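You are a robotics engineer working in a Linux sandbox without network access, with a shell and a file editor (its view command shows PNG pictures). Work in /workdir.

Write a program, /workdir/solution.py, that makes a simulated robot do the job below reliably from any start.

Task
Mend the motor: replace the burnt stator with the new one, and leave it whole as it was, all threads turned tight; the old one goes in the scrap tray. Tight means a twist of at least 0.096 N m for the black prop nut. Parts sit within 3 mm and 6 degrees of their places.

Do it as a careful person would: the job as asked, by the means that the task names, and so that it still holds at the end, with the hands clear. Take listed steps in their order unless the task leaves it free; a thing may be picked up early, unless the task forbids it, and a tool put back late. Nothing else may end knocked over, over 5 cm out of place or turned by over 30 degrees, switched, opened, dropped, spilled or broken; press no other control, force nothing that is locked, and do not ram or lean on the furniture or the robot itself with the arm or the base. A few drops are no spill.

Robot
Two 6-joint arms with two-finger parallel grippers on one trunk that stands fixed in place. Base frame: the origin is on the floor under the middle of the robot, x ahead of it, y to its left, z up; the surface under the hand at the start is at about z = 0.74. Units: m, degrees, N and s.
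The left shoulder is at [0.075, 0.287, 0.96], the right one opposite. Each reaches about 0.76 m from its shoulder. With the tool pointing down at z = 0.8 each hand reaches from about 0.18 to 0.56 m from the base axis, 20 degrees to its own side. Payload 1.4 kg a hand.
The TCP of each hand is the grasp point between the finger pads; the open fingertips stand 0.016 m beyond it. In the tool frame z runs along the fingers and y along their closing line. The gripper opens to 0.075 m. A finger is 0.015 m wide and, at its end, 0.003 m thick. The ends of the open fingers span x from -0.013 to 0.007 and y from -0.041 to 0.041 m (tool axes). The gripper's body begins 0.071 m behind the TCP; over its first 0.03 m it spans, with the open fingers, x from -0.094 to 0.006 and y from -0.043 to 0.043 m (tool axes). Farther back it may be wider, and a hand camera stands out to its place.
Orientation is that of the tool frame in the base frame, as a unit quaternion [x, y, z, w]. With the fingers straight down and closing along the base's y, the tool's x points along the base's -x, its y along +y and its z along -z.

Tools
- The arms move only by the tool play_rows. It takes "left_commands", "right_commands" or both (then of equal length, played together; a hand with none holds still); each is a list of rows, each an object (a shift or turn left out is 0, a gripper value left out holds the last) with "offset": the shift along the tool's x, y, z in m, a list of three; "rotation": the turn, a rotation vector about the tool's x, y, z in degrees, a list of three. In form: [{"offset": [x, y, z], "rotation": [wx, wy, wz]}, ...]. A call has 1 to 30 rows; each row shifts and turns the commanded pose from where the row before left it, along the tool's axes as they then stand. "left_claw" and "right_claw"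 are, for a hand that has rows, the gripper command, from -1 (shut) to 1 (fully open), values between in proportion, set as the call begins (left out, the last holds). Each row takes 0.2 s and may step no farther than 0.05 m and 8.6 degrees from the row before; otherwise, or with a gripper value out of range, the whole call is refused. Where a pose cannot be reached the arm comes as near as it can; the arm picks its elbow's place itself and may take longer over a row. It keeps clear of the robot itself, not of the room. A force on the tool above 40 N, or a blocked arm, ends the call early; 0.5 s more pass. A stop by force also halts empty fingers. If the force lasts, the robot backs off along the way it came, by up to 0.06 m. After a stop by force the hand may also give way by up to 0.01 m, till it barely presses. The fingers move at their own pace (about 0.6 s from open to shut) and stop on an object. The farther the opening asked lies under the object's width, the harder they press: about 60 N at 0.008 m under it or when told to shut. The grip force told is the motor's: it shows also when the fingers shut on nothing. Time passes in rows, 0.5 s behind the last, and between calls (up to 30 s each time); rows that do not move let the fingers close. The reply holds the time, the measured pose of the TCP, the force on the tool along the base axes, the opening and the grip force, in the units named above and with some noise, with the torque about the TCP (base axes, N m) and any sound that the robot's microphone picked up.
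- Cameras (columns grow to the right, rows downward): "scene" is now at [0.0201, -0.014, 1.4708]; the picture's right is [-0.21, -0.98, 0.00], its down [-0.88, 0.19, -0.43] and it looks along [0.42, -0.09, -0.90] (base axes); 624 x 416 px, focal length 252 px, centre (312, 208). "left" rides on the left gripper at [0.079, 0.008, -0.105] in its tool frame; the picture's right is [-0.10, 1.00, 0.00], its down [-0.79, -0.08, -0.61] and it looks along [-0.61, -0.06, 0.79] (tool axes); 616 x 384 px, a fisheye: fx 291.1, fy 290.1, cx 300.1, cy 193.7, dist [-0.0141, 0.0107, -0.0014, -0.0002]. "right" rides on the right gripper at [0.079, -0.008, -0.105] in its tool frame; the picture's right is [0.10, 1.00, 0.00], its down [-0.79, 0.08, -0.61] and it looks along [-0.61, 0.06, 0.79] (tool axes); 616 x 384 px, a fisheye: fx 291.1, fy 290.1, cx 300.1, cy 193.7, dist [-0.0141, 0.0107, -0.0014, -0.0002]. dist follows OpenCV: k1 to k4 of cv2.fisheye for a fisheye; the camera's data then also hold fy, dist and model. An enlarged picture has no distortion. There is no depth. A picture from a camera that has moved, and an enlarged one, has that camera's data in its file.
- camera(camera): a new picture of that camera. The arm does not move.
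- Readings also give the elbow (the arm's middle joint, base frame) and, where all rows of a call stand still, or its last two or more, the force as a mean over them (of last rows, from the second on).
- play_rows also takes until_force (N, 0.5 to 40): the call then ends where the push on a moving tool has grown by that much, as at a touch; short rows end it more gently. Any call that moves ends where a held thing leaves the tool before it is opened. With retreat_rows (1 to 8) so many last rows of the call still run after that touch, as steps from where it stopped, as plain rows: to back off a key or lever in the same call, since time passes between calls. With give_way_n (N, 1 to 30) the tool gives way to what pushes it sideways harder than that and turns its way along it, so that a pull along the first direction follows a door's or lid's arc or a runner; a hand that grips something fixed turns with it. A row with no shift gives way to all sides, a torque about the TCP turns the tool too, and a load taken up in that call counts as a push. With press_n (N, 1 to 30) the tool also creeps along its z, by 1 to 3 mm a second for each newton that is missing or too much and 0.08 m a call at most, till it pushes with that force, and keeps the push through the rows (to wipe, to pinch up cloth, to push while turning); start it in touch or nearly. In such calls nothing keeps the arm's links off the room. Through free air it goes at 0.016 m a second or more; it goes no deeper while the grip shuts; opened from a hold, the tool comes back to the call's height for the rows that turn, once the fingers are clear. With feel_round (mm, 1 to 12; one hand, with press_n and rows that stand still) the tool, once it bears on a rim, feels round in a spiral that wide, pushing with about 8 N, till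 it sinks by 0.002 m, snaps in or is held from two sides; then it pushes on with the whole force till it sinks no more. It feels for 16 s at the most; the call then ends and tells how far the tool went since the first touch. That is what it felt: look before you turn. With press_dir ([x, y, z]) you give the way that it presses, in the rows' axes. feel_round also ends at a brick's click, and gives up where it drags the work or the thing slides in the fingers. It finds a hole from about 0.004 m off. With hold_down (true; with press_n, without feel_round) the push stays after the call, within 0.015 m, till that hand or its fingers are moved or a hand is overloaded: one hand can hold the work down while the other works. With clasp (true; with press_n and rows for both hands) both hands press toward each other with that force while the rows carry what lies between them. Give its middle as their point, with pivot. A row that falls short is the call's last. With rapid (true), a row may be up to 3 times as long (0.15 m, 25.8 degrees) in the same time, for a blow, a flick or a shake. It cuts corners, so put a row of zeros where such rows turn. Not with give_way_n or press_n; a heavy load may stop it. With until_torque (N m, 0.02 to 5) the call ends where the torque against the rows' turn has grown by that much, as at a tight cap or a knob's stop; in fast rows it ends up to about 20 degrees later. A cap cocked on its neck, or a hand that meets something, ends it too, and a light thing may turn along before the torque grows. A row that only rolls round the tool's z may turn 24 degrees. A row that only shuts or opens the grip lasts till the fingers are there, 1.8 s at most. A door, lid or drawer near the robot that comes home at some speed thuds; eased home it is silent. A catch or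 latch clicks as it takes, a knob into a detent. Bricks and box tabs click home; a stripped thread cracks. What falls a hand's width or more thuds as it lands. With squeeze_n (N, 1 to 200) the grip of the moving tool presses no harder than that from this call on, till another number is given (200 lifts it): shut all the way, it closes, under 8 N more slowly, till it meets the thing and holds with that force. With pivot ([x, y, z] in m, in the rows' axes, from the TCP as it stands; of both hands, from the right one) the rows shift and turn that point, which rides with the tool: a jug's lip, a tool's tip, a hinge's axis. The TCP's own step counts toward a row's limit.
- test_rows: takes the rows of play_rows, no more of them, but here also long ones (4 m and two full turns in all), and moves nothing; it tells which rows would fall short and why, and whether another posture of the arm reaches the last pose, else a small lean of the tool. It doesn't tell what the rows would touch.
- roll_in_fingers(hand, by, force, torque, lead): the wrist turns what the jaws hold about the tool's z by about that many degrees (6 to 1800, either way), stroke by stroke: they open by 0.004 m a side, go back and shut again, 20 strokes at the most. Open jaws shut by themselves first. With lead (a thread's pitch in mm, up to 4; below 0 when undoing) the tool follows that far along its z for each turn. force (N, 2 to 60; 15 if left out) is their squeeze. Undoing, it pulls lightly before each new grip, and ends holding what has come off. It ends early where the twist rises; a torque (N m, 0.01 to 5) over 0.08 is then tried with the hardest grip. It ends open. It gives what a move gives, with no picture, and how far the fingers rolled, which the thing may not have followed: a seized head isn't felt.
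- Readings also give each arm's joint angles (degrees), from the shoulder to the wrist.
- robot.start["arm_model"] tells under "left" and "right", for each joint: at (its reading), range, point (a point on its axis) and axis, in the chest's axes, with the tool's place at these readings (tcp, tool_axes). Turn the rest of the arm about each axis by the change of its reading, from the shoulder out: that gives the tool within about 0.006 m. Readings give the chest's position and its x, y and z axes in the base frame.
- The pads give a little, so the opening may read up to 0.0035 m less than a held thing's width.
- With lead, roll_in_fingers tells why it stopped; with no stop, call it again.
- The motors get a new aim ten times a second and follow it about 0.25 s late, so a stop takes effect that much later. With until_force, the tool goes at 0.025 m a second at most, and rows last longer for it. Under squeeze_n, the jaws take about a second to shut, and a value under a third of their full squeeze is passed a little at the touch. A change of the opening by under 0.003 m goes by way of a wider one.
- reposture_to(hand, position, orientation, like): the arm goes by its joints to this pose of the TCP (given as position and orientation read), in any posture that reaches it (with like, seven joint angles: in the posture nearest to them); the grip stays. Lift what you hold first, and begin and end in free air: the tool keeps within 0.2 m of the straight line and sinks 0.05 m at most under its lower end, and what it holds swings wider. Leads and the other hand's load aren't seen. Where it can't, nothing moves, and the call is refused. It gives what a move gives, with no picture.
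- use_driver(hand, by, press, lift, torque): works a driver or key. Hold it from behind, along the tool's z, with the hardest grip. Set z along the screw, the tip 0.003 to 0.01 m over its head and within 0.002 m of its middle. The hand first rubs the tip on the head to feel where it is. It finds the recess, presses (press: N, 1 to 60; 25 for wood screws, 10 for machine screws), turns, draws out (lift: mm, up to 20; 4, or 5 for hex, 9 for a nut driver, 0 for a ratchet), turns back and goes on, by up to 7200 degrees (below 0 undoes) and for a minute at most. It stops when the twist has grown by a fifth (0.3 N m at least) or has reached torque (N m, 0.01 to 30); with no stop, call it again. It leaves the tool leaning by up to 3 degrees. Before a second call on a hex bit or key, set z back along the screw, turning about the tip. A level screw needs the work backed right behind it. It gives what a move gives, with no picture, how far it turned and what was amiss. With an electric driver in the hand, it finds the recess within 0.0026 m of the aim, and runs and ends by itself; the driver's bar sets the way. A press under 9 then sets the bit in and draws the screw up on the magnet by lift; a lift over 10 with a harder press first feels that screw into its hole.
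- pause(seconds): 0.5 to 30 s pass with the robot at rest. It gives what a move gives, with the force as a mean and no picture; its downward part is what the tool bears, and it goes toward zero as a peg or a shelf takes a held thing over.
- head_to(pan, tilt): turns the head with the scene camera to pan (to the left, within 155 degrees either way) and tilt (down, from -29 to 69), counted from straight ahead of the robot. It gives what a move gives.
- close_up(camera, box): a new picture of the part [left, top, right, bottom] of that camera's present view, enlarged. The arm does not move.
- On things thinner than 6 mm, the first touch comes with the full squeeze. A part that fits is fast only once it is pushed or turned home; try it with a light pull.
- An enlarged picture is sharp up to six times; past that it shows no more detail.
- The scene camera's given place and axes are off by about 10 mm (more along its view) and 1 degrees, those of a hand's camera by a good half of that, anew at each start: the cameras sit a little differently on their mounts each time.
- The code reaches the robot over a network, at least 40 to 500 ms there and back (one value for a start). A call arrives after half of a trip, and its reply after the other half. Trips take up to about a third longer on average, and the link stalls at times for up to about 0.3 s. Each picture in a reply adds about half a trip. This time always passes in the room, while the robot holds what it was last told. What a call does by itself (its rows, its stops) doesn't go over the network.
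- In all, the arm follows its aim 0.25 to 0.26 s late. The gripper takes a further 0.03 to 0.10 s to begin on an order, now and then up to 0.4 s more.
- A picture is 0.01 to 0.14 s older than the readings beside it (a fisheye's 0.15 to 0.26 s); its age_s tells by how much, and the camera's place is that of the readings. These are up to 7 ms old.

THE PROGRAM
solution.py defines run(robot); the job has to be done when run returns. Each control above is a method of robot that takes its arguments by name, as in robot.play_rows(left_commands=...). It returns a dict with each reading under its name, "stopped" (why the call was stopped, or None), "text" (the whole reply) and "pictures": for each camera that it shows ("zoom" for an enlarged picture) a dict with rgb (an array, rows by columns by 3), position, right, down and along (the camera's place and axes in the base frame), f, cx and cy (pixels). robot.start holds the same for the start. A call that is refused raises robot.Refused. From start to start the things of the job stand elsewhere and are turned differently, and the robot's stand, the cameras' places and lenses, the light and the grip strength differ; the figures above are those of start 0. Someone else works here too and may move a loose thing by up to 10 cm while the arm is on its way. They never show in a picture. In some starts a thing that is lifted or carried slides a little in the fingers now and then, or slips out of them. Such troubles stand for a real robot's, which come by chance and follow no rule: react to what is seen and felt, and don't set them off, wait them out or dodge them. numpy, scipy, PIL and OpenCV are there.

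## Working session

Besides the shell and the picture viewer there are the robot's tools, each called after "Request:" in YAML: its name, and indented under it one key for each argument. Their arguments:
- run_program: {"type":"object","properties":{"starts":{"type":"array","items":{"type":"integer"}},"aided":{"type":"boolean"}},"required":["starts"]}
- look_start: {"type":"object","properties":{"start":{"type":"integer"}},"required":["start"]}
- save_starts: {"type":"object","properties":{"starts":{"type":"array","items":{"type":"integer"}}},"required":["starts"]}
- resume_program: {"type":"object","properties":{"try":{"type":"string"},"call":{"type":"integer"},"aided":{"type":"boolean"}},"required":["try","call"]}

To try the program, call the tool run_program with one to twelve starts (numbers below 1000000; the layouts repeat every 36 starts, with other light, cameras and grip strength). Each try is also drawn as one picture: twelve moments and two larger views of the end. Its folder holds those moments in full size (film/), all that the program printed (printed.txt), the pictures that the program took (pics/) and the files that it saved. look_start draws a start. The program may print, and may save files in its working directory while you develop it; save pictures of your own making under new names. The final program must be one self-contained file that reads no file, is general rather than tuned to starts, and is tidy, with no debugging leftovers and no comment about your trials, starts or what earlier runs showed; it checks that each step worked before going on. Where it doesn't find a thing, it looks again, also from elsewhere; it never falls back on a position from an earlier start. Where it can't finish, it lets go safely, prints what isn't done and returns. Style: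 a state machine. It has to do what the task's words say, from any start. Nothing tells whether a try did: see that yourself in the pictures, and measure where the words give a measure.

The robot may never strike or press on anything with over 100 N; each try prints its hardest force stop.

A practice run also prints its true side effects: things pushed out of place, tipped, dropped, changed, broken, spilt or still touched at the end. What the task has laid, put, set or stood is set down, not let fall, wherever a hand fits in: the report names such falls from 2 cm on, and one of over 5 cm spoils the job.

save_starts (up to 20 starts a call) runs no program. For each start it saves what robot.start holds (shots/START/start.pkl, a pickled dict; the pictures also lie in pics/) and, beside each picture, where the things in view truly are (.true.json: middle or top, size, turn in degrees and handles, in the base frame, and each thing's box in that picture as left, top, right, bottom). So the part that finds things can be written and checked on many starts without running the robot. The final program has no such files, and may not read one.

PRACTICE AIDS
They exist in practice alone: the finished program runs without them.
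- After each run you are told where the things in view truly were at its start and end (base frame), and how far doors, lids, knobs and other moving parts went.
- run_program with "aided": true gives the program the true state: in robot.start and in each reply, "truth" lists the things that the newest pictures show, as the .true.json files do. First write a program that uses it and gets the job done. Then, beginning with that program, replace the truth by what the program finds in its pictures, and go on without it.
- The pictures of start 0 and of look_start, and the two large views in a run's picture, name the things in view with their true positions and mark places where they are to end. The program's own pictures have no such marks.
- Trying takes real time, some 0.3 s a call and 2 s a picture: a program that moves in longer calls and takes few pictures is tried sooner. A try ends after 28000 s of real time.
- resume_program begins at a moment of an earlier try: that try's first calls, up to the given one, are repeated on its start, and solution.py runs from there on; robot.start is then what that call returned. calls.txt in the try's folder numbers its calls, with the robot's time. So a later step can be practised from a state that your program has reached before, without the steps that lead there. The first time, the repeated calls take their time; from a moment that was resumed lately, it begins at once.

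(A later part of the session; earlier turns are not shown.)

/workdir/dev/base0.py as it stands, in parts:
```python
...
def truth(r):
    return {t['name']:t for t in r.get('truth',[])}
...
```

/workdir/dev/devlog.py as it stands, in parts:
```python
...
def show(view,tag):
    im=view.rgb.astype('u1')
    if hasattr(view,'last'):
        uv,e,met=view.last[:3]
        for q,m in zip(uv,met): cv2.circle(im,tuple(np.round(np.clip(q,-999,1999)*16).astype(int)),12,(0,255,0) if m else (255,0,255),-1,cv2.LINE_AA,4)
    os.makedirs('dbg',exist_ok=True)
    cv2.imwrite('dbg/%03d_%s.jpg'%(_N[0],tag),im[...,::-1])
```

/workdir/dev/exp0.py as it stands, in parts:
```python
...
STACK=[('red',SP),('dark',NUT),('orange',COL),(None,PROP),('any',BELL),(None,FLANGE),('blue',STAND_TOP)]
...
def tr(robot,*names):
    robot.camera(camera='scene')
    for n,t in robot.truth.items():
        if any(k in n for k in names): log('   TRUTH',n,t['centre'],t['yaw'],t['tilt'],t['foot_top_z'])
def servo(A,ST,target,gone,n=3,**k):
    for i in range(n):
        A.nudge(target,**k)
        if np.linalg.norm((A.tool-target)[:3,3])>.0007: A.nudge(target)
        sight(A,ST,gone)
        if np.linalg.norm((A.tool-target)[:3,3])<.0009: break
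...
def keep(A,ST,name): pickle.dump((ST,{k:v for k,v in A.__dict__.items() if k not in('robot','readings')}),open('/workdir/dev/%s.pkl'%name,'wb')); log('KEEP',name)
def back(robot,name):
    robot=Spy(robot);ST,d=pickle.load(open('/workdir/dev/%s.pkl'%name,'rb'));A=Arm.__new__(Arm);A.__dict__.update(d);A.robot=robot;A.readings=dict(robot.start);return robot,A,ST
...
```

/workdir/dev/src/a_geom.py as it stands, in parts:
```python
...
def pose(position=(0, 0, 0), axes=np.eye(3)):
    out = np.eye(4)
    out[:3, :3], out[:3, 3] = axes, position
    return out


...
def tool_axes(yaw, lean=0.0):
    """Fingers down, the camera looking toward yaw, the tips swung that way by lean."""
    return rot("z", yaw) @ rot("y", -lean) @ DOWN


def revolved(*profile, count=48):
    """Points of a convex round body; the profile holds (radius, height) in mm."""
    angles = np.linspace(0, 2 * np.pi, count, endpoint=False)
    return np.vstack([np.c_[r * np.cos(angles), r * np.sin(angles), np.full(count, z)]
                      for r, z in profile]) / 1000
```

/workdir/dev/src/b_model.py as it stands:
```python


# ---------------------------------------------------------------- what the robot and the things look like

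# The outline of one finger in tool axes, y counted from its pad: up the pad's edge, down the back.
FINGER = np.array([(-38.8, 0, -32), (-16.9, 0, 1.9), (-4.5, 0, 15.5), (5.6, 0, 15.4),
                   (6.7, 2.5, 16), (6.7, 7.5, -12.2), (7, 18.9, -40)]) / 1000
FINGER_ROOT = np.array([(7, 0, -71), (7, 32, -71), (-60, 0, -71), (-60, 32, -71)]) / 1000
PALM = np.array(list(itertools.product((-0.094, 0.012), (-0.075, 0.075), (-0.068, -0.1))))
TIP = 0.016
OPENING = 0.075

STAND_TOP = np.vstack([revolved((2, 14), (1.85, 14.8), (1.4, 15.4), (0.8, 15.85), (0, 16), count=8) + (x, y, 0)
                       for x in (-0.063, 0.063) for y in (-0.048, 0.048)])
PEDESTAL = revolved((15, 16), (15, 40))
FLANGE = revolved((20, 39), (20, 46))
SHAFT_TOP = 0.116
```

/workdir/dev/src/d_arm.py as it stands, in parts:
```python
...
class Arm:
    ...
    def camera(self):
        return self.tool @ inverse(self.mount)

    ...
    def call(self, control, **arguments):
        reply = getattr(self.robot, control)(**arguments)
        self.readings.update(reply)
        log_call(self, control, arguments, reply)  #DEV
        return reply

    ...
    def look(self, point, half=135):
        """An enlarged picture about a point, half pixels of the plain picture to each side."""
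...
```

```bash
cd /workdir; cat dev/src/c_vision.py
```

```text
# ---------------------------------------------------------------- pictures

def ramp(values, low, high):
    return np.clip((values - low) / (high - low), 0, 1)


def sample(image, pixels):
    """Values of an image at pixel positions of any shape."""
    flat = np.asarray(pixels, np.float32).reshape(-1, 2)
    padded = np.resize(flat, (len(flat) // 1024 + 1, 1024, 2))
    values = cv2.remap(image, padded, None, cv2.INTER_LINEAR, borderMode=cv2.BORDER_REPLICATE)
    return values.reshape(-1, *image.shape[2:])[:len(flat)].reshape(*pixels.shape[:-1], *image.shape[2:])


class View:
    """An undistorted picture, with its colours taken relative to the green mat's."""

    def __init__(self, picture):
        self.rgb = cv2.GaussianBlur(np.asarray(picture["rgb"], np.float32), (0, 0), 0.7)
        self.size = np.array(self.rgb.shape[1::-1])
        self.f = picture["f"]
        self.centre = np.array([picture["cx"], picture["cy"]]) - 0.5
        axes = np.c_[picture["right"], picture["down"], picture["along"]]
        self.camera = pose(picture["position"], Rotation.from_matrix(axes).as_matrix())
        r, g, b = np.moveaxis(self.rgb[::4, ::4] + 4, 2, 0)
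        mat = (r * b < 0.79 * g * g) & (r * b > 0.45 * g * g) & (r < g) & (b < 1.1 * g) & (g > 45) & (g < 250)
        self.sees_mat = mat.mean() > 0.03
        self.colours = self.rgb / np.median(self.rgb[::4, ::4][mat if self.sees_mat else g > 0] + 1, axis=0)
        self.maps = {}

    def map(self, name):
        """An image that is high where the picture has the named colour."""
        if name not in self.maps:
            r, g, b = np.moveaxis(self.colours, 2, 0)
            light = (r + g + b) / 3
            self.maps[name] = {
                "mat": lambda: ramp(np.hypot(r + b - 2 * g, 0.8 * (r - b)) / (light + 0.05), 0.30, 0.12),
                "blue": lambda: 2 * np.maximum(b - np.maximum(g, 0.9 * r), 0),
                "red": lambda: np.maximum(r - 1.4 * g - 2 * np.maximum(g - b, 0), 0),
                "orange": lambda: np.maximum(np.minimum(r - 1.5 * g, 2.5 * (g - b)), 0),
                "yellow": lambda: np.maximum(g - 1.3 * b - np.maximum(r - 1.9 * g, 0), 0),
                "dark": lambda: -np.minimum(light, 1.2),
                "bright": lambda: light,
                "any": lambda: self.colours * 0.6,
            }[name]().astype(np.float32)
        return self.maps[name]

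    def pixels(self, points):
        """Where points given in the camera's axes show."""
        return points[..., :2] / np.maximum(points[..., 2:], 1e-3) * self.f + self.centre

    def rays(self, pixels):
        flat = (np.asarray(pixels, float) - self.centre) / self.f
        return np.concatenate([flat, np.ones_like(flat[..., :1])], axis=-1)

    def shows(self, pixels, margin=2):
        return np.all((pixels >= margin) & (pixels <= self.size - 1 - margin), axis=-1)

    def cover(self, bodies, grow=0):
        """Mask of what convex bodies, given in the camera's axes, cover."""
        mask = np.zeros(self.rgb.shape[:2], np.uint8)
        for body in bodies:
            hull = cv2.convexHull(np.clip(self.pixels(body), -9999, 9999).round().astype(np.int32))
            cv2.fillConvexPoly(mask, hull, 1)
            if grow:
                cv2.polylines(mask, [hull], True, 1, 2 * int(grow))
        return mask


def outline(view, frame, body, spacing=4.0):
    """Points of a convex body that lie on its outline, with their pixels and outward normals."""
    seen = carried(frame, body)
    pixels = view.pixels(seen)
    first = cv2.convexHull(pixels.astype(np.float32), returnPoints=False)[:, 0]
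    second = np.roll(first, -1)
    sides = pixels[second] - pixels[first]
    ends = np.r_[0, np.cumsum(np.linalg.norm(sides, axis=1))]
    marks = np.linspace(0, ends[-1], int(np.clip(ends[-1] / spacing, 24, 240)), endpoint=False)
    side = np.searchsorted(ends, marks, side="right") - 1
    share = (marks - ends[side]) / np.diff(ends)[side]
    a, b = first[side], second[side]
    share = share * seen[a, 2] / (share * seen[a, 2] + (1 - share) * seen[b, 2])
    points = body[a] + share[:, None] * (body[b] - body[a])
    return points, view.pixels(carried(frame, points)), unit(sides[side, ::-1] * [1, -1])


def nearest_edges(view, colour, pixels, normals, reach):
    """How far out along each normal the named colour ends, and how clearly it does."""
    steps = np.arange(-reach - 1, reach + 1.01, 0.5)
    line = pixels[:, None] + steps[None, :, None] * normals[:, None]
    across = (normals[:, ::-1] * [1, -1])[:, None]
    values = sum(sample(view.map(colour), line + k * across) for k in (-1, 0, 1)) / 3
    fall = values[:, :-4] - values[:, 4:]
    if fall.ndim == 3:
        fall = np.linalg.norm(fall, axis=2)
    steps = steps[2:-2]
    peaks = (fall[:, 1:-1] >= fall[:, :-2]) & (fall[:, 1:-1] > fall[:, 2:])
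    merit = peaks * np.sqrt(np.maximum(fall[:, 1:-1], 0)) * np.exp(-0.5 * (steps[1:-1] / reach) ** 2)
    best, rows = merit.argmax(axis=1) + 1, np.arange(len(pixels))
    before, at, after = fall[rows, best - 1], fall[rows, best], fall[rows, best + 1]
    shift = np.clip(0.25 * (after - before) / np.maximum(2 * at - before - after, 1e-6), -0.25, 0.25)
    return steps[best] + shift, at * (merit.max(axis=1) > 0)


def fit(view, frame, contours, slack, reaches):
    """Move a frame, given in the camera's axes, till its contours lie on the picture's edges.

    contours(frame) yields (colour, points, pixels, normals); slack is how far the frame may be
    off in each of its six freedoms. Returns the frame and the share of each contour that was met.
    """
    total, prior = np.zeros(6), np.diag(np.asarray(slack, float) ** -2)
    shares = []
    for reach in reaches:
        found = []
        for colour, points, pixels, normals in contours(frame):
            keep = view.shows(pixels)
            points, pixels, normals = points[keep], pixels[keep], normals[keep]
            gaps, strength = (nearest_edges(view, colour, pixels, normals, reach) if keep.any()
                              else np.zeros((2, 0)))
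            found.append((points, pixels + gaps[:, None] * normals, normals, ramp(strength, 0.04, 0.15)))
        points, edges, normals, trust = (np.concatenate(column) for column in zip(*found))
        for scale in np.maximum(np.array([1.0, 0.5, 0.3, 0.2]) * reach, 0.6):
            seen = carried(frame, points)
            gaps = ((edges - view.pixels(seen)) * normals).sum(axis=1)
            slope = np.c_[normals, -(normals * seen[:, :2]).sum(axis=1) / seen[:, 2]]
            slope = slope * view.f / seen[:, 2:] @ frame[:3, :3]
            rows = np.c_[slope, np.cross(points, slope)]
            weighted = rows.T * (trust / (1 + (gaps / scale) ** 2) ** 2) / 4
            step = np.linalg.solve(weighted @ rows + prior, weighted @ gaps - prior @ total)
            frame, total = nudged(frame, step), total + step
        met = (np.abs(gaps) < 1.5) & (trust > 0.3)
        cuts = np.cumsum([len(entry[0]) for entry in found])[:-1]
        shares = [part.sum() / max(len(part), 12) for part in np.split(met, cuts)]
        view.last = (view.pixels(carried(frame, points)), edges, met, cuts, gaps)  #DEV
    return frame, shares


def best_shifts(view, contours, reach, count=3):
    """The shifts in pixels, within reach, that best put each contour's colour inside it."""
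    step = max(1, int(reach / 20))
    grid = np.arange(-reach, reach + 1, step, dtype=float)
    shifts = np.stack(np.meshgrid(grid, grid), axis=-1).reshape(-1, 1, 2)
    merit = np.zeros(len(shifts), np.float32)
    for colour, _, pixels, normals in contours:
        if len(pixels) and colour != "any":
            image = cv2.GaussianBlur(view.map(colour), (0, 0), step)
            contrast = (sample(image, shifts + pixels - 2 * step * normals)
                        - sample(image, shifts + pixels + 2 * step * normals))
            merit += np.tanh(contrast / 0.25).sum(axis=1)
    peaks = np.flatnonzero(merit == cv2.dilate(merit.reshape(len(grid), -1), np.ones((5, 5))).ravel())
    return shifts[peaks[np.argsort(-merit[peaks])[:count]], 0]


def swung(view, frame, point, shift):
    """The frame turned about the camera so that its point moves by shift in the picture."""
    seen = carried(frame, point)
    return pose(axes=turn(np.cross(unit(seen), unit(view.rays(view.pixels(seen) + shift))))) @ frame
```

```bash
cd /workdir; cat dev/src/d_arm.py; cat dev/devlog.py; cat dev/exp0.py; cat dev/mk.sh
```

```text
# ---------------------------------------------------------------- the arms

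class Trouble(Exception):
    """A step did not work."""


JOINT_RANGE = np.array([(-148, 173), (-88, 118), (2, 175), (-88, 88), (2, 178), (-118, 118)])


def posture(side, tool):
    """Joint angles for a tool pose, and the length that the stretched arm has to spare."""
    sign = 1 if side == "right" else -1
    wrist = carried(tool, (-0.044, 0, -0.1663)) - (0.06, -0.3 * sign, 0.96)
    swing = np.degrees(np.arctan2(wrist[1], wrist[0]))
    local = rot("z", -swing) @ tool[:3, :3] @ DOWN
    pitch = np.arctan2(local[0, 2], local[2, 2])
    roll, spin = -np.arcsin(local[1, 2]), np.arctan2(local[1, 0], local[1, 1])
    out, up = np.hypot(*wrist[:2]) + 0.074 * np.sin(pitch) - 0.02, wrist[2] + 0.074 * np.cos(pitch)
    upper, fore, span = 0.264, 0.25224, np.hypot(out, up)
    bend = np.arccos(np.clip((span ** 2 - upper ** 2 - fore ** 2) / (2 * upper * fore), -1, 1))
    shoulder = np.arctan2(out, up) - np.arctan2(fore * np.sin(bend), upper + fore * np.cos(bend))
    shoulder, elbow, pitch, roll, spin = np.degrees([shoulder, bend + 0.2402, pitch, roll, spin])
    angles = [sign * swing, shoulder, elbow, pitch - shoulder - elbow + 180, 90 - sign * roll, -sign * spin]
    return np.array(angles), upper + fore - span


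class Arm:
    """One arm with its gripper and camera. Poses are true ones, as far as the camera has told."""

    def __init__(self, robot, readings, side):
        self.robot, self.readings, self.side = robot, readings, side
        self.lens = robot.start["pictures"][side]
        camera = pose(self.lens["position"], turn(turn_vector(
            np.c_[self.lens["right"], self.lens["down"], self.lens["along"]])))
        self.mount = inverse(camera) @ self.read
        self.shift, self.twist = np.zeros(3), np.eye(3)
        self.aim = self.read

    def reading(self, name):
        return self.readings[f"{self.side}_{name}"]

    @property
    def read(self):
        return pose(self.reading("position"), Rotation.from_quat(self.reading("orientation")).as_matrix())

    @property
    def tool(self):
        return pose(self.read[:3, 3] + self.shift, self.twist @ self.read[:3, :3])

    @property
    def camera(self):
        return self.tool @ inverse(self.mount)

    @property
    def width(self):
        return self.reading("gripper_width")

    def as_read(self, tool):
        return pose(tool[:3, 3] - self.shift, self.twist.T @ tool[:3, :3])

    def learn(self, tool):
        """Take note of where the tool truly is now."""
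        self.shift, self.twist = tool[:3, 3] - self.read[:3, 3], tool[:3, :3] @ self.read[:3, :3].T

    def call(self, control, **arguments):
        reply = getattr(self.robot, control)(**arguments)
        self.readings.update(reply)
        log_call(self, control, arguments, reply)  #DEV
        return reply

    def play(self, rows, opening=None, **options):
        options[f"{self.side}_commands"] = rows
        if opening is not None:
            options[f"{self.side}_claw"] = float(np.clip(2 * opening / OPENING - 1, -1, 1))
        return self.call("play_rows", **options)

    def drive(self, aims, step=0.03, rest=0, **options):
        """Move the commanded pose through aims, which are poses as read."""
        rows = []
        for aim in aims:
            way = aim[:3, 3] - self.aim[:3, 3]
            spin = turn_vector(self.aim[:3, :3].T @ aim[:3, :3])
            count = int(max(np.linalg.norm(way) / step, np.degrees(np.linalg.norm(spin)) / 8)) + 1
            for k in range(count):
                axes = self.aim[:3, :3] @ turn(spin * k / count)
                rows.append({"offset": (way @ axes / count).tolist(), "rotation": np.degrees(spin / count).tolist()})
            self.aim = aim
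        rows += [{"offset": [0, 0, 0]}] * rest
        for first in range(0, len(rows), 30):
            reply = self.play(rows[first:first + 30], **options)
            if reply["stopped"]:
                self.aim = self.read
                break
        return reply

    def go(self, *tools, **options):
        return self.drive([self.as_read(tool) for tool in tools], **options)

    def nudge(self, tool, **options):
        """Add to the command what the tool lacks of a pose, which works off the joints' friction."""
        now = self.tool
        return self.drive([pose(self.aim[:3, 3] + tool[:3, 3] - now[:3, 3],
                                tool[:3, :3] @ now[:3, :3].T @ self.aim[:3, :3])], **options)

    def look(self, point, half=135):
        """An enlarged picture about a point, half pixels of the plain picture to each side."""
        ray = carried(inverse(self.camera), point)
        middle = unit(ray[:2]) * np.arctan2(np.hypot(*ray[:2]), ray[2]) * self.lens["f"]
        size = np.array(self.lens["rgb"].shape[1::-1])
        middle = np.clip(middle + (self.lens["cx"], self.lens["cy"]), half, size - half).round()
        box = [int(edge) for edge in np.r_[middle - half, middle + half]]
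        return View(self.robot.close_up(camera=self.side, box=box)["pictures"]["zoom"])

    def hand_bodies(self):
        """The fingers and the palm as convex bodies in the camera's axes."""
        pieces = (np.vstack([FINGER[1:6], FINGER[5] * (1, 0, 1)]), np.vstack([FINGER[[0, 1, 5, 6]], FINGER_ROOT]))
        fingers = [(piece + (0, self.width / 2, 0)) * (1, sign, 1) for piece in pieces for sign in (1, -1)]
        return [carried(self.mount, body) for body in fingers + [PALM]]

    def find_fingers(self):
        """Learn how the camera sits on the hand, from how the open fingers show in it."""
        view = self.look(carried(self.tool, (0, 0, -0.003)), 130)

        def contours(frame):
            for sign in (1, -1):
                corners = (FINGER + (0, self.width / 2, 0)) * (1, sign, 1)
                sides = np.tile(np.diff(corners, axis=0), (12, 1))
                points = np.tile(corners[:-1], (12, 1)) + np.repeat(np.linspace(0.1, 0.9, 12), 6)[:, None] * sides
                pixels = view.pixels(carried(frame, points))
                along = unit(view.pixels(carried(frame, points + 0.01 * sign * sides)) - pixels)
                yield "dark", points, pixels, along[:, ::-1] * (1, -1)

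        tries = []
        for depth in np.linspace(-0.016, 0.016, 7):
            frame = pose((0, 0, depth)) @ self.mount
            frame = pose(np.r_[best_shifts(view, contours(frame), 40)[0] * frame[2, 3] / view.f, 0]) @ frame
            tries.append(fit(view, frame, contours, [0.01] * 3 + [0.007] * 3, (10, 5, 3, 2)))
        frame, shares = max(tries, key=lambda entry: sum(entry[1]))
        log("fingers", self.side, np.round(shares, 2))  #DEV
        if min(shares) > 0.7:
            self.mount = frame
        return min(shares) > 0.7

import pickle, os, time
np.set_printoptions(precision=4,suppress=True,linewidth=200)
_N=[0,0]
def log(*a): print('[%d]'%_N[0],*a)
_STD=('t:','left_','right_','chest','head pan',"right joints allow","left joints allow")
def log_call(arm,control,arguments,reply):
    extra=[l for l in reply['text'].split('\n') if not l.startswith(_STD)]
    a={k:(round(v,3) if isinstance(v,float) else v) for k,v in arguments.items() if 'commands' not in k and k!='hand'}
    n=len(arguments.get(arm.side+'_commands',[]))
    print(' .%d'%_N[0],control[:4],arm.side[0],n,a or '','t',reply['t'],'p',(arm.tool[:3,3]*1000).round(1),'lag',((arm.read-arm.aim)[:3,3]*1000).round(1),'F',arm.reading('contact_force'),'Tz',arm.reading('wrist_torque')[2],'w',round(arm.width*1000,1),arm.reading('gripper_force'),' | '.join(extra))
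class Spy:
    def __init__(s,robot): s._r=robot; s.start=robot.start; s.Refused=robot.Refused; s.last=dict(robot.start); s.truth={}
    def __getattr__(s,n):
        def f(**k):
            r=getattr(s._r,n)(**k); _N[0]+=1
            s.last.update(r)
            for t in r.get('truth') or []: s.truth[t['name']]=t
            return r
        return f
def show(view,tag):
    im=view.rgb.astype('u1')
    if hasattr(view,'last'):
        uv,e,met=view.last[:3]
        for q,m in zip(uv,met): cv2.circle(im,tuple(np.round(np.clip(q,-999,1999)*16).astype(int)),12,(0,255,0) if m else (255,0,255),-1,cv2.LINE_AA,4)
    os.makedirs('dbg',exist_ok=True)
    cv2.imwrite('dbg/%03d_%s.jpg'%(_N[0],tag),im[...,::-1])
SP=revolved((9,108),(9,117),(6.9,123),(1.6,128));NUT=revolved((11.6,98),(11.6,107));BELL=revolved((21,54),(21,66));COL=revolved((9.5,86),(9.5,95));HUB=revolved((11,76),(11,86))
PROP=np.array([(x,y,z) for x,y in((-115,3),(-80,13),(-40,14),(40,14),(80,13),(115,3)) for y in(y,-y) for z in(78,84)])/1000
STACK=[('red',SP),('dark',NUT),('orange',COL),(None,PROP),('any',BELL),(None,FLANGE),('blue',STAND_TOP)]
def sight(A,ST,gone=0,extra=()):
    v=A.look(carried(ST,[0,0,.06]))
    F0=inverse(A.camera)@ST
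    def c(F,only=None):
        hid=A.hand_bodies()+[carried(A.mount,b) for b in extra]
        for col,b in STACK[gone:]:
            if col and only in (None,col):
                X,uv,nn=outline(v,F,b);k=sample(v.cover(hid,3),uv)==0
                yield col,X[k],uv[k],nn[k]
            hid.append(carried(F,b))
    for sh in [np.zeros(2)]+list(best_shifts(v,c(F0,'blue'),80)):
        F,q=fit(v,swung(v,F0,np.zeros(3),sh),lambda F:c(F,'blue'),[.02]*3+[.05]*3,(16,8,4,2))
        if q[0]>.85: break
    F,q=fit(v,F,c,[.02]*3+[.05]*3,(6,3,2))
    old=A.tool;A.learn(ST@inverse(F)@A.mount);show(v,'stand')
    log('sight',np.round(q,2),'moved',((A.tool-old)[:3,3]*1000).round(1),'rel',((A.tool-ST)[:3,3]*1000).round(1),'z',np.degrees(A.tool[:2,2]).round(1))
def tr(robot,*names):
    robot.camera(camera='scene')
    for n,t in robot.truth.items():
        if any(k in n for k in names): log('   TRUTH',n,t['centre'],t['yaw'],t['tilt'],t['foot_top_z'])
def servo(A,ST,target,gone,n=3,**k):
    for i in range(n):
        A.nudge(target,**k)
        if np.linalg.norm((A.tool-target)[:3,3])>.0007: A.nudge(target)
        sight(A,ST,gone)
        if np.linalg.norm((A.tool-target)[:3,3])<.0009: break
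def begin(robot,yaw):
    robot=Spy(robot);R=dict(robot.start)
    A=Arm(robot,R,'right');L=Arm(robot,R,'left')
    t=[t for t in robot.start['truth'] if t['name']=='motor test stand'][0];ST=pose(t['centre'][:2]+[.74],rot('z',t['yaw']))
    L.go(pose([.2,.24,1.02],tool_axes(-20)))
    A.go(pose(ST[:3,3]+[0,0,.2],tool_axes(yaw)));A.find_fingers();sight(A,ST)
    return robot,A,ST
def keep(A,ST,name): pickle.dump((ST,{k:v for k,v in A.__dict__.items() if k not in('robot','readings')}),open('/workdir/dev/%s.pkl'%name,'wb')); log('KEEP',name)
def back(robot,name):
    robot=Spy(robot);ST,d=pickle.load(open('/workdir/dev/%s.pkl'%name,'rb'));A=Arm.__new__(Arm);A.__dict__.update(d);A.robot=robot;A.readings=dict(robot.start);return robot,A,ST
def up(A,dz,**k): return A.drive([raised(A.aim,dz)],**k)
def park(A,xy,yaw,tcp,width):
    A.go(pose([*A.tool[:2,3],.895],A.tool[:3,:3]),pose([*xy,.895],tool_axes(yaw)),pose([*xy,.74+tcp+.012],tool_axes(yaw)))
    A.drive([raised(A.aim,-.025)],step=.002,until_force=4)
    A.drive([],rest=3,opening=width+.014)
    A.go(pose([*xy,.80],tool_axes(yaw)));show(A.look([*xy,.745],80),'parked')
    A.go(pose([*xy,.90],tool_axes(yaw)))
cd /workdir/dev; cat src/a_geom.py devlog.py src/b_model.py src/c_vision.py src/d_arm.py exp0.py - > ../solution.py
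```

```bash
cd /workdir; tail -30 solution.py; ls runs/008_start13 runs/008_start13/dbg; cat runs/008_start13/printed.txt | cut -c1-260; cat dev/mont.py dev/u.py dev/lay.py
```

```text
def begin(robot,yaw):
    robot=Spy(robot);R=dict(robot.start)
    A=Arm(robot,R,'right');L=Arm(robot,R,'left')
    t=[t for t in robot.start['truth'] if t['name']=='motor test stand'][0];ST=pose(t['centre'][:2]+[.74],rot('z',t['yaw']))
    L.go(pose([.2,.24,1.02],tool_axes(-20)))
    A.go(pose(ST[:3,3]+[0,0,.2],tool_axes(yaw)));A.find_fingers();sight(A,ST)
    return robot,A,ST
def keep(A,ST,name): pickle.dump((ST,{k:v for k,v in A.__dict__.items() if k not in('robot','readings')}),open('/workdir/dev/%s.pkl'%name,'wb')); log('KEEP',name)
def back(robot,name):
    robot=Spy(robot);ST,d=pickle.load(open('/workdir/dev/%s.pkl'%name,'rb'));A=Arm.__new__(Arm);A.__dict__.update(d);A.robot=robot;A.readings=dict(robot.start);return robot,A,ST
def up(A,dz,**k): return A.drive([raised(A.aim,dz)],**k)
def park(A,xy,yaw,tcp,width):
    A.go(pose([*A.tool[:2,3],.895],A.tool[:3,:3]),pose([*xy,.895],tool_axes(yaw)),pose([*xy,.74+tcp+.012],tool_axes(yaw)))
    A.drive([raised(A.aim,-.025)],step=.002,until_force=4)
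    A.drive([],rest=3,opening=width+.014)
    A.go(pose([*xy,.80],tool_axes(yaw)));show(A.look([*xy,.745],80),'parked')
    A.go(pose([*xy,.90],tool_axes(yaw)))
def run(robot):
    robot,A,ST=back(robot,'k1')
    at=lambda z,yaw=20:pose(ST[:3,3]+[0,0,z],tool_axes(yaw))
    up(A,.025,step=.004);show(A.look(A.tool[:3,3]-[0,0,.02],55),'held')
    park(A,[.30,-.10],20,.0175,.018);tr(robot,'spinner')
    A.go(at(.16),at(.135),opening=.04);sight(A,ST,1);show(A.look(ST[:3,3]+[0,0,.11],55),'nut')
    servo(A,ST,at(.122),1,1);servo(A,ST,at(.112),1)
    keep(A,ST,'k2')
    for i in range(6):
        A.call('roll_in_fingers',hand='right',by=-360,lead=-1.25,force=20);A.aim=A.read
        print(A.reading('joint angles'))
        tr(robot,'nut','stand','prope');sight(A,ST,1)
        if A.width<.025: break
runs/008_start13:
calls.txt
dbg
film
film.png
pics
printed.txt
solution.py

runs/008_start13/dbg:
002_held.jpg
007_parked.jpg
011_stand.jpg
012_nut.jpg
015_stand.jpg
018_stand.jpg
021_stand.jpg
024_stand.jpg
027_stand.jpg
030_stand.jpg
033_stand.jpg
036_stand.jpg
039_stand.jpg
042_stand.jpg
 .1 play r 7  t 18.3 p [ 398.6 -197.1  888.6] lag [ 0.7  1.  -2.8] F [0.1, -0.2, -1.2] Tz 0.01 w 17.3 14.3 heard: pop
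 .3 play r 11  t 21.4 p [ 296.7 -100.9  772.7] lag [-3.3 -0.9  3.2] F [0.1, 0.6, 1.0] Tz 0.0 w 17.3 13.9 
 .4 play r 13 {'until_force': 4} t 23.9 p [ 298.  -100.2  757.9] lag [-2.  -0.2 13.4] F [2.1, 1.0, 2.7] Tz 0.01 w 17.3 14.1 stopped in row 9 (right hand): the force on the tool changed by as much as was asked; the commanded pose now lies on the row's line, as 
 .5 play r 3 {'right_claw': -0.147} t 25.3 p [ 298.2 -100.1  757.9] lag [0.2 0.1 0. ] F [-1.3, -0.4, -0.5] Tz 0.01 w 32.2 0.0 
 .6 play r 2  t 26.3 p [303.9 -96.5 796.2] lag [ 3.9  3.5 -3.8] F [-0.9, 0.5, 0.0] Tz -0.01 w 32.2 0.1 
 .8 play r 4  t 27.9 p [304.  -96.8 896.9] lag [ 4.   3.2 -3.1] F [0.8, -0.4, -1.0] Tz 0.03 w 32.2 0.0 
[9]    TRUTH red spinner [0.297, -0.101, 0.75] -95.0 0 [0.74, 0.76]
 .10 play r 6 {'right_claw': 0.067} t 29.8 p [ 394.2 -201.4  877. ] lag [-4.8 -3.4  2. ] F [-0.7, -0.7, 0.4] Tz -0.01 w 40.1 0.0 
[11] sight [0.87 1.   1.   1.  ] moved [-0.9 -0.   3.4] rel [ -5.7  -3.4 140.5] z [-0.4 -0.1]
 .13 play r 1  t 31.0 p [ 400.9 -196.8  862. ] lag [-2.9 -2.2  2. ] F [0.2, -0.4, 0.7] Tz 0.0 w 40.1 0.0 
 .14 play r 1  t 31.8 p [ 400.5 -197.3  859.9] lag [-1.3 -1.4 -0.2] F [1.7, -0.3, 0.5] Tz 0.0 w 40.1 0.0 
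[15] sight [0.86 1.   1.   1.  ] moved [ 1.  -0.3 -2.9] rel [  2.5   0.4 116.9] z [0.2 0.1]
 .16 play r 1  t 32.9 p [ 397.1 -198.8  851.6] lag [-3.3 -2.3 -0.6] F [2.4, 0.6, 0.1] Tz 0.02 w 40.1 0.0 
 .17 play r 1  t 33.7 p [ 399.5 -197.7  851.6] lag [-2.8 -2.  -0.9] F [0.0, -0.3, -0.2] Tz -0.05 w 40.1 0.0 
[18] sight [0.85 1.   1.   1.  ] moved [-1.1 -0.7 -0.5] rel [ -0.6  -0.4 111.1] z [-0.  0.]
 .19 play r 1  t 34.7 p [ 400.4 -197.1  852.9] lag [-1.4 -1.1 -0.1] F [-1.7, -0.6, -0.4] Tz 0.01 w 40.1 0.0 
 .20 play r 1  t 35.5 p [ 402.1 -197.5  853.2] lag [ 1.8 -0.6  1.1] F [-1.2, -1.0, 0.0] Tz -0.01 w 40.1 0.0 
[21] sight [0.85 1.   1.   1.  ] moved [0.4 1.4 0.5] rel [  3.5   1.8 113.7] z [0.7 0.2]
 .22 play r 1  t 36.5 p [ 398.1 -198.4  851.5] lag [ 0.9 -1.   0.7] F [0.5, 0.1, -0.8] Tz 0.0 w 40.1 0.0 
 .23 play r 1  t 37.3 p [ 398.6 -198.6  851.8] lag [ 0.5 -1.5  0.5] F [-1.6, -0.4, 0.5] Tz 0.01 w 40.1 0.1 
[24] sight [0.86 1.   0.98 1.  ] moved [-0.7  0.9 -0.8] rel [ -1.1   0.4 111.1] z [-0.3 -0.1]
[24] KEEP k2
 .25 roll r 0 {'by': -360, 'lead': -1.25, 'force': 20} t 83.6 p [ 400.9 -196.3  850.3] lag [ 3.5 -0.2 -0.3] F [-0.1, 0.1, 0.5] Tz 0.0 w 36.2 0.0 fingers rolled: -360.0 | strokes: 5
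[16.5, 34.5, 0.0, 89.6, 57.3, 88.5, -3.9]
[26]    TRUTH motor test stand [0.399, -0.198, 0.798] -95.0 0 [0.74, 0.856]
[26]    TRUTH long propeller [0.399, -0.198, 0.821] -7.0 0 [0.816, 0.826]
[26]    TRUTH black prop nut [0.399, -0.198, 0.842] -111.0 0 [0.836, 0.848]
[27] sight [0.84 1.   1.   1.  ] moved [ 0.4 -1.1  0.2] rel [  2.3   0.6 110.5] z [-0.3 -0.2]
 .28 roll r 0 {'by': -360, 'lead': -1.25, 'force': 20} t 123.0 p [ 401.4 -196.7  849.2] lag [ 0.1  0.7 -1.3] F [0.6, -0.7, -1.1] Tz 0.0 w 36.2 0.1 fingers rolled: -360.0 | strokes: 4
[16.3, 34.6, 0.0, 89.7, 57.0, 89.2, 0.7]
[29]    TRUTH motor test stand [0.399, -0.198, 0.798] -95.0 0 [0.74, 0.856]
[29]    TRUTH long propeller [0.399, -0.198, 0.821] -7.0 0 [0.816, 0.826]
[29]    TRUTH black prop nut [0.399, -0.198, 0.843] -123.0 0 [0.837, 0.849]
[30] sight [0.75 0.27 0.41 1.  ] moved [-0.3 -0.7 -0.1] rel [  2.1   0.6 109.1] z [ 0.4 -0.8]
 .31 roll r 0 {'by': -360, 'lead': -1.25, 'force': 20} t 161.9 p [ 400.8 -197.6  849.1] lag [-0.3 -0.2  0. ] F [-1.2, -0.8, -0.2] Tz 0.01 w 36.4 0.0 fingers rolled: -360.0 | strokes: 4
[15.7, 34.7, 0.0, 89.5, 57.4, 89.3, 5.9]
[32]    TRUTH motor test stand [0.399, -0.198, 0.798] -95.0 0 [0.74, 0.856]
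[32]    TRUTH long propeller [0.399, -0.198, 0.821] -7.0 0 [0.816, 0.826]
[32]    TRUTH black prop nut [0.399, -0.198, 0.844] -133.0 0 [0.838, 0.85]
[33] sight [0.12 1.   1.   1.  ] moved [ 1.4 -0.  -0.1] rel [  3.2   0.4 109. ] z [-0.7 -1. ]
 .34 roll r 0 {'by': -360, 'lead': -1.25, 'force': 20} t 201.4 p [ 402.1 -198.2  848.7] lag [-0.1 -0.6 -0.3] F [-1.0, -0.1, 0.4] Tz -0.01 w 36.4 0.0 fingers rolled: -360.0 | strokes: 4
[15.2, 34.7, 0.0, 89.7, 57.4, 90.4, 13.7]
[35]    TRUTH motor test stand [0.399, -0.198, 0.798] -95.0 0 [0.74, 0.856]
[35]    TRUTH long propeller [0.399, -0.198, 0.821] -7.0 0 [0.816, 0.826]
[35]    TRUTH black prop nut [0.399, -0.198, 0.845] -143.0 0 [0.839, 0.851]
[36] sight [0.13 1.   0.98 1.  ] moved [ 0.4  0.5 -0.1] rel [  3.5   0.3 108.6] z [-0.7 -2.1]
 .37 roll r 0 {'by': -360, 'lead': -1.25, 'force': 20} t 241.2 p [ 402.  -197.4  848.2] lag [-0.5  0.3 -0.4] F [-1.9, -1.1, 0.2] Tz -0.02 w 37.4 0.1 fingers rolled: -360.0 | strokes: 4
[15.0, 34.4, 0.0, 90.1, 57.4, 91.5, 20.5]
[38]    TRUTH motor test stand [0.399, -0.198, 0.798] -95.0 0 [0.74, 0.856]
[38]    TRUTH long propeller [0.399, -0.198, 0.821] -7.0 0 [0.816, 0.826]
[38]    TRUTH black prop nut [0.399, -0.198, 0.846] -151.0 0 [0.84, 0.852]
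[39] sight [0.1  1.   0.96 1.  ] moved [ 0.6 -1.1 -0.2] rel [  3.6  -0.5 108. ] z [-0.5 -3.1]
 .40 roll r 0 {'by': -360, 'lead': -1.25, 'force': 20} t 282.2 p [ 402.1 -199.   847.5] lag [-0.5 -0.5 -0.5] F [-1.0, -0.6, -0.2] Tz 0.02 w 37.4 0.1 fingers rolled: -360.0 | strokes: 4
[14.7, 33.9, 0.0, 91.0, 57.1, 92.5, 26.4]
[41]    TRUTH motor test stand [0.399, -0.198, 0.798] -95.0 0 [0.74, 0.856]
[41]    TRUTH long propeller [0.399, -0.198, 0.821] -7.0 0 [0.816, 0.826]
[41]    TRUTH black prop nut [0.399, -0.198, 0.847] -161.0 0 [0.841, 0.853]
[42] sight [0.08 1.   0.98 1.  ] moved [-0.2  0.2  0.2] rel [  2.8  -0.8 107.7] z [-0.2 -4. ]
import sys
from PIL import Image, ImageDraw
def mont(files,out,cols=3,scale=1):
    ims=[Image.open(f).convert('RGB') for f in files]
    w=int(max(i.width for i in ims)*scale);h=int(max(i.height for i in ims)*scale)
    M=Image.new('RGB',(w*min(cols,len(ims)),h*((len(ims)+cols-1)//cols)))
    for k,(i,f) in enumerate(zip(ims,files)):
        if scale!=1:i=i.resize((int(i.width*scale),int(i.height*scale)),Image.LANCZOS)
        ImageDraw.Draw(i).text((2,2),'/'.join(f.split('/')[-3::2]),fill=(255,255,0))
        M.paste(i,(w*(k%cols),h*(k//cols)))
    M.save(out)
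if __name__=='__main__':
    mont(sys.argv[3:],'/tmp/m.png',int(sys.argv[1]),float(sys.argv[2]))
import pickle,glob,numpy as np,cv2,sys
from scipy.spatial.transform import Rotation as Rot
np.set_printoptions(precision=4,suppress=True,linewidth=200)
def shots(pat,tag=None):
    o=[]
    for f in sorted(glob.glob('/workdir/runs/'+pat+'/shot*.pkl')):
        p=pickle.load(open(f,'rb'));p['file']=f
        if tag is None or p['tag'].startswith(tag): o.append(p)
    return o
def tile(ims,cols,out='/tmp/m.png'):
    h=max(i.shape[0] for i in ims);w=max(i.shape[1] for i in ims)
    M=np.zeros((h*((len(ims)+cols-1)//cols),w*min(cols,len(ims)),3),np.uint8)
    for k,i in enumerate(ims): M[h*(k//cols):h*(k//cols)+i.shape[0],w*(k%cols):w*(k%cols)+i.shape[1]]=i
    cv2.imwrite(out,M[...,::-1])
def camT(p):
    T=np.eye(4);T[:3,:3]=Rot.from_matrix(np.c_[p['right'],p['down'],p['along']]).as_matrix();T[:3,3]=p['position'];return T
def toolT(r,h):
    T=np.eye(4);T[:3,:3]=Rot.from_quat(r[h+'_orientation']).as_matrix();T[:3,3]=r[h+'_position'];return T
def draw(view,rgb=None):
    im=(view.rgb.astype('u1') if rgb is None else rgb).copy()
    if hasattr(view,'last'):
        uv,e,met=view.last[:3]
        for q,m in zip(uv,met): cv2.circle(im,tuple(np.round(q*16).astype(int)),12,(0,255,0) if m else (255,0,255),-1,cv2.LINE_AA,4)
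    return im
import pickle,numpy as np,json,glob
def load(s):
    d=pickle.load(open(f'/workdir/shots/{s}/start.pkl','rb'))
    T={}
    for f in glob.glob(f'/workdir/shots/{s}/pics/*.true.json'):
        for t in json.load(open(f))['things']:
            n=t['name']
            if n in T and T[n].get('centre')!=t.get('centre'): n=n+str(t.get('centre'))
            T[n]=t
    return d,T
if __name__=='__main__':
  for s in range(36):
    d,T=load(s)
    f=lambda n:('%6.3f %6.3f %5d'%(*T[n]['centre'][:2],T[n]['yaw']) if n in T else ' '*19)
    print('%2d'%s,'|',f('motor test stand'),'|',f('stator'),'|',f('scrap tray'),'|',f('motor leaflet'),'|',T['long propeller']['yaw']-T['motor test stand']['yaw'],T['motor test stand']['foot_top_z'])
```

View /workdir/start0/pics/000_scene.png

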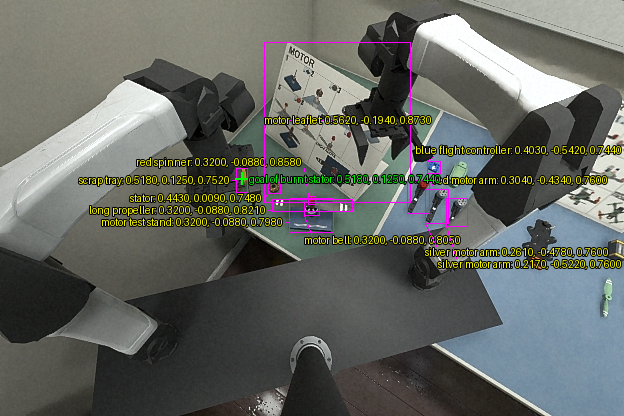

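```bash
cd /workdir; rm -f /tmp/m.png; python3 dev/mont.py 3 0.8 runs/008_start13/dbg/{002_held,007_parked,012_nut,024_stand,033_stand,042_stand}.jpg; python3 dev/lay.py
```

```text
 0 |  0.320 -0.088  -108 |  0.443  0.009   133 |  0.518  0.125  -135 |  0.562 -0.194  -145 | 90.0 [0.74, 0.856]
 1 |  0.439 -0.025   -91 |  0.532  0.074   -49 |  0.589  0.196  -135 |  0.624 -0.224  -127 | 90.0 [0.74, 0.856]
 2 |  0.346 -0.154  -146 |  0.533  0.093   -51 |  0.474 -0.011  -100 |  0.602 -0.252  -142 | 90.0 [0.74, 0.856]
 3 |  0.447 -0.038  -147 |  0.255 -0.132    35 |  0.554  0.090  -135 |  0.544 -0.240  -143 | 90.0 [0.74, 0.856]
 4 |  0.492 -0.136  -116 |  0.376 -0.014    26 |  0.554  0.090  -135 |  0.648 -0.320  -122 | 90.0 [0.74, 0.856]
 5 |  0.342 -0.168  -132 |  0.401 -0.006    19 |  0.470 -0.090  -145 |  0.580 -0.313  -139 | 90.0 [0.74, 0.856]
 6 |  0.475 -0.211  -173 |  0.519  0.037  -133 |                     |                     | 90.0 [0.74, 0.856]
 7 |  0.435 -0.150  -142 |  0.303 -0.102    53 |  0.347 -0.013   139 |  0.627 -0.279  -122 | 90.0 [0.74, 0.856]
 8 |  0.428 -0.083  -136 |  0.510  0.033    61 |  0.624  0.090  -135 |                     | 90.0 [0.74, 0.856]
 9 |  0.446 -0.219  -139 |  0.295 -0.185   155 |  0.400 -0.064  -172 |  0.662 -0.272  -136 | 90.0 [0.74, 0.856]
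10 |  0.386 -0.170  -177 |  0.187 -0.264   -74 |  0.483  0.019  -135 |  0.535 -0.345  -134 | 90.0 [0.74, 0.856]
11 |  0.473 -0.195  -126 |  0.304 -0.213     7 |  0.406 -0.061   -27 |  0.573 -0.354  -137 | 90.0 [0.74, 0.856]
12 |  0.428  0.034  -137 |  0.665  0.037   -81 |                     |                     | 90.0 [0.74, 0.856]
13 |  0.399 -0.198   -95 |  0.345  0.002  -134 |  0.479 -0.022    94 |  0.702 -0.248  -130 | 90.0 [0.74, 0.856]
14 |  0.381 -0.114  -112 |  0.535 -0.154  -146 |  0.518  0.055  -135 |  0.567 -0.366  -147 | 90.0 [0.74, 0.856]
15 |  0.399 -0.233  -107 |  0.445 -0.023    81 |                     |  0.609 -0.378  -138 | 90.0 [0.74, 0.856]
16 |  0.410 -0.144  -151 |  0.282 -0.113    45 |  0.483  0.019  -135 |  0.603 -0.366  -129 | 90.0 [0.74, 0.856]
17 |  0.537 -0.213   174 |  0.408 -0.154    39 |  0.608 -0.055   -54 |                     | -270.0 [0.74, 0.856]
18 |  0.411 -0.035   169 |  0.246 -0.109    23 |  0.518  0.125  -135 |  0.559 -0.243  -129 | -270.0 [0.74, 0.856]
19 |  0.434 -0.021  -179 |  0.556 -0.070    98 |  0.554  0.090  -135 |                     | 90.0 [0.74, 0.856]
20 |  0.440 -0.105  -139 |  0.277 -0.204   -43 |  0.518  0.055  -135 |  0.576 -0.347  -114 | 90.0 [0.74, 0.856]
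21 |  0.419 -0.088   168 |  0.325 -0.215  -110 |  0.554  0.019  -135 |  0.595 -0.287  -137 | -270.0 [0.74, 0.856]
22 |  0.482 -0.080  -111 |  0.388  0.042  -158 |                     |  0.656 -0.217  -135 | 90.0 [0.74, 0.856]
23 |  0.349 -0.085   -97 |  0.467 -0.148  -104 |  0.483  0.019  -135 |  0.540 -0.311  -128 | 90.0 [0.74, 0.856]
24 |  0.400 -0.145  -115 |  0.235 -0.132    54 |  0.483  0.019  -135 |  0.615 -0.303  -134 | 90.0 [0.74, 0.856]
25 |  0.407  0.060   -74 |  0.369  0.311  -113 |  0.225  0.181  -141 |  0.647  0.209  -107 | 90.0 [0.74, 0.856]
26 |  0.394 -0.062   178 |  0.272 -0.119   -82 |  0.518  0.055  -135 |  0.579 -0.235  -143 | -270.0 [0.74, 0.856]
27 |  0.433 -0.272  -142 |  0.272 -0.223    97 |  0.518 -0.105   -92 |                     | 90.0 [0.74, 0.856]
28 |  0.450 -0.143  -105 |  0.544 -0.016   -62 |  0.589  0.125  -135 |  0.634 -0.271  -143 | 90.0 [0.74, 0.856]
29 |  0.377  0.022  -157 |  0.220 -0.090   -84 |  0.518  0.125  -135 |  0.645 -0.210  -114 | 90.0 [0.74, 0.856]
30 |  0.393 -0.142  -164 |  0.224 -0.145  -124 |  0.483  0.019  -135 |  0.505 -0.409  -120 | 90.0 [0.74, 0.856]
31 |  0.384 -0.109  -139 |  0.256 -0.047    43 |  0.518  0.125  -135 |  0.561 -0.251  -121 | 90.0 [0.74, 0.856]
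32 |  0.487 -0.088  -157 |  0.408 -0.204    41 |  0.554  0.090  -135 |  0.598 -0.252  -132 | 90.0 [0.74, 0.856]
33 |  0.445 -0.113  -110 |  0.700 -0.057   149 |                     |                     | 90.0 [0.74, 0.856]
34 |  0.449 -0.199   -79 |  0.434 -0.032   -23 |                     |                     | 90.0 [0.74, 0.856]
35 |  0.403 -0.187  -162 |  0.356  0.016   -52 |  0.483  0.019  -135 |  0.616 -0.320  -122 | 90.0 [0.74, 0.856]
```

View /tmp/m.png

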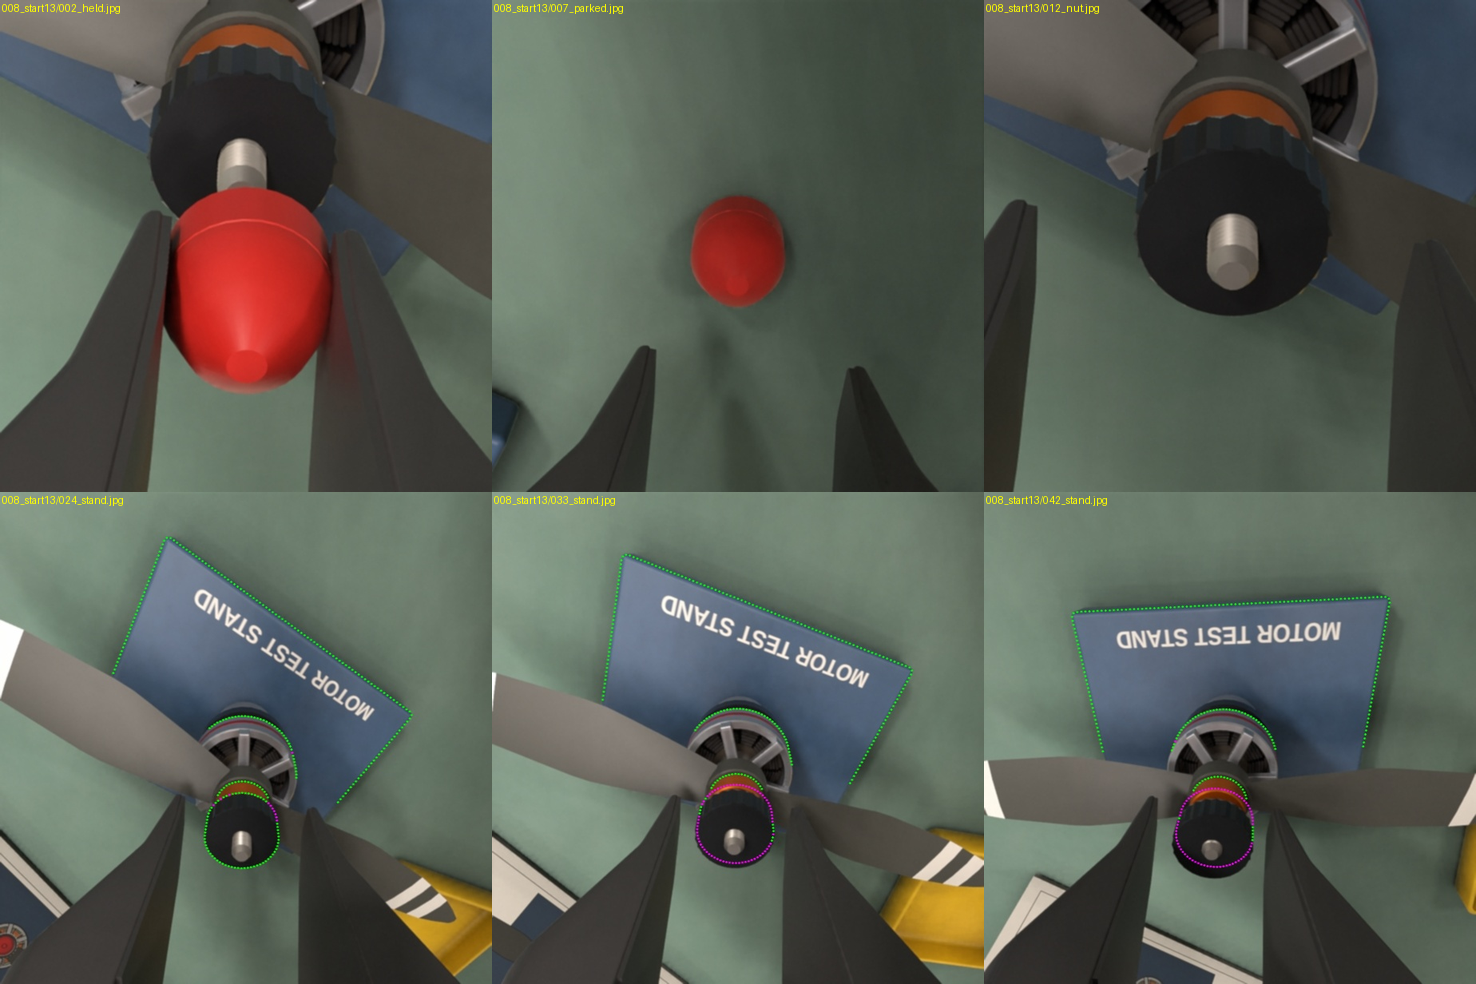

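```bash
cd /workdir; cut -c1-110 runs/008_start13/calls.txt | sed -n '15,70p'
```

```text
15 11.1 s close_up
16 12.3 s play_rows
17 13.1 s play_rows
18 13.2 s close_up
19 16.3 s play_rows
20 18.3 s play_rows
21 18.4 s close_up
22 21.4 s play_rows
23 23.9 s play_rows
24 25.3 s play_rows
25 26.3 s play_rows
26 26.4 s close_up
27 27.9 s play_rows
28 28.0 s camera
29 29.8 s play_rows
30 29.9 s close_up
31 30.2 s close_up
32 31.0 s play_rows
33 31.8 s play_rows
34 31.9 s close_up
35 32.9 s play_rows
36 33.7 s play_rows
37 33.8 s close_up
38 34.7 s play_rows
39 35.5 s play_rows
40 35.6 s close_up
41 36.5 s play_rows
42 37.3 s play_rows
43 37.4 s close_up
44 83.6 s roll_in_fingers
45 83.8 s camera
46 83.9 s close_up
47 123.0 s roll_in_fingers
48 123.0 s camera
49 123.2 s close_up
50 161.9 s roll_in_fingers
51 162.0 s camera
52 162.1 s close_up
53 201.4 s roll_in_fingers
54 201.5 s camera
55 201.6 s close_up
56 241.2 s roll_in_fingers
57 241.3 s camera
58 241.4 s close_up
59 282.2 s roll_in_fingers
60 282.3 s camera
61 282.4 s close_up
```

```bash
cd /workdir; sh dev/mk.sh <<'E'
def run(robot):
    robot,A,ST=back(robot,'k2');A.aim=A.read
    STACK[1]=(None,revolved((12,98),(12,125)))
    at=lambda z,yaw=20:pose(ST[:3,3]+[0,0,z],tool_axes(yaw))
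    for i in range(12):
        robot.camera(camera='scene');z=robot.truth['black prop nut']['centre'][2]-.74+.012
        servo(A,ST,at(z),1,2)
        A.call('roll_in_fingers',hand='right',by=-720,lead=-1.0,force=20);A.aim=A.read
        tr(robot,'nut');show(A.look(ST[:3,3]+[0,0,.11],55),'nut')
        if A.width<.027: break
    keep(A,ST,'k3')
E
```

```text
(no output)
```

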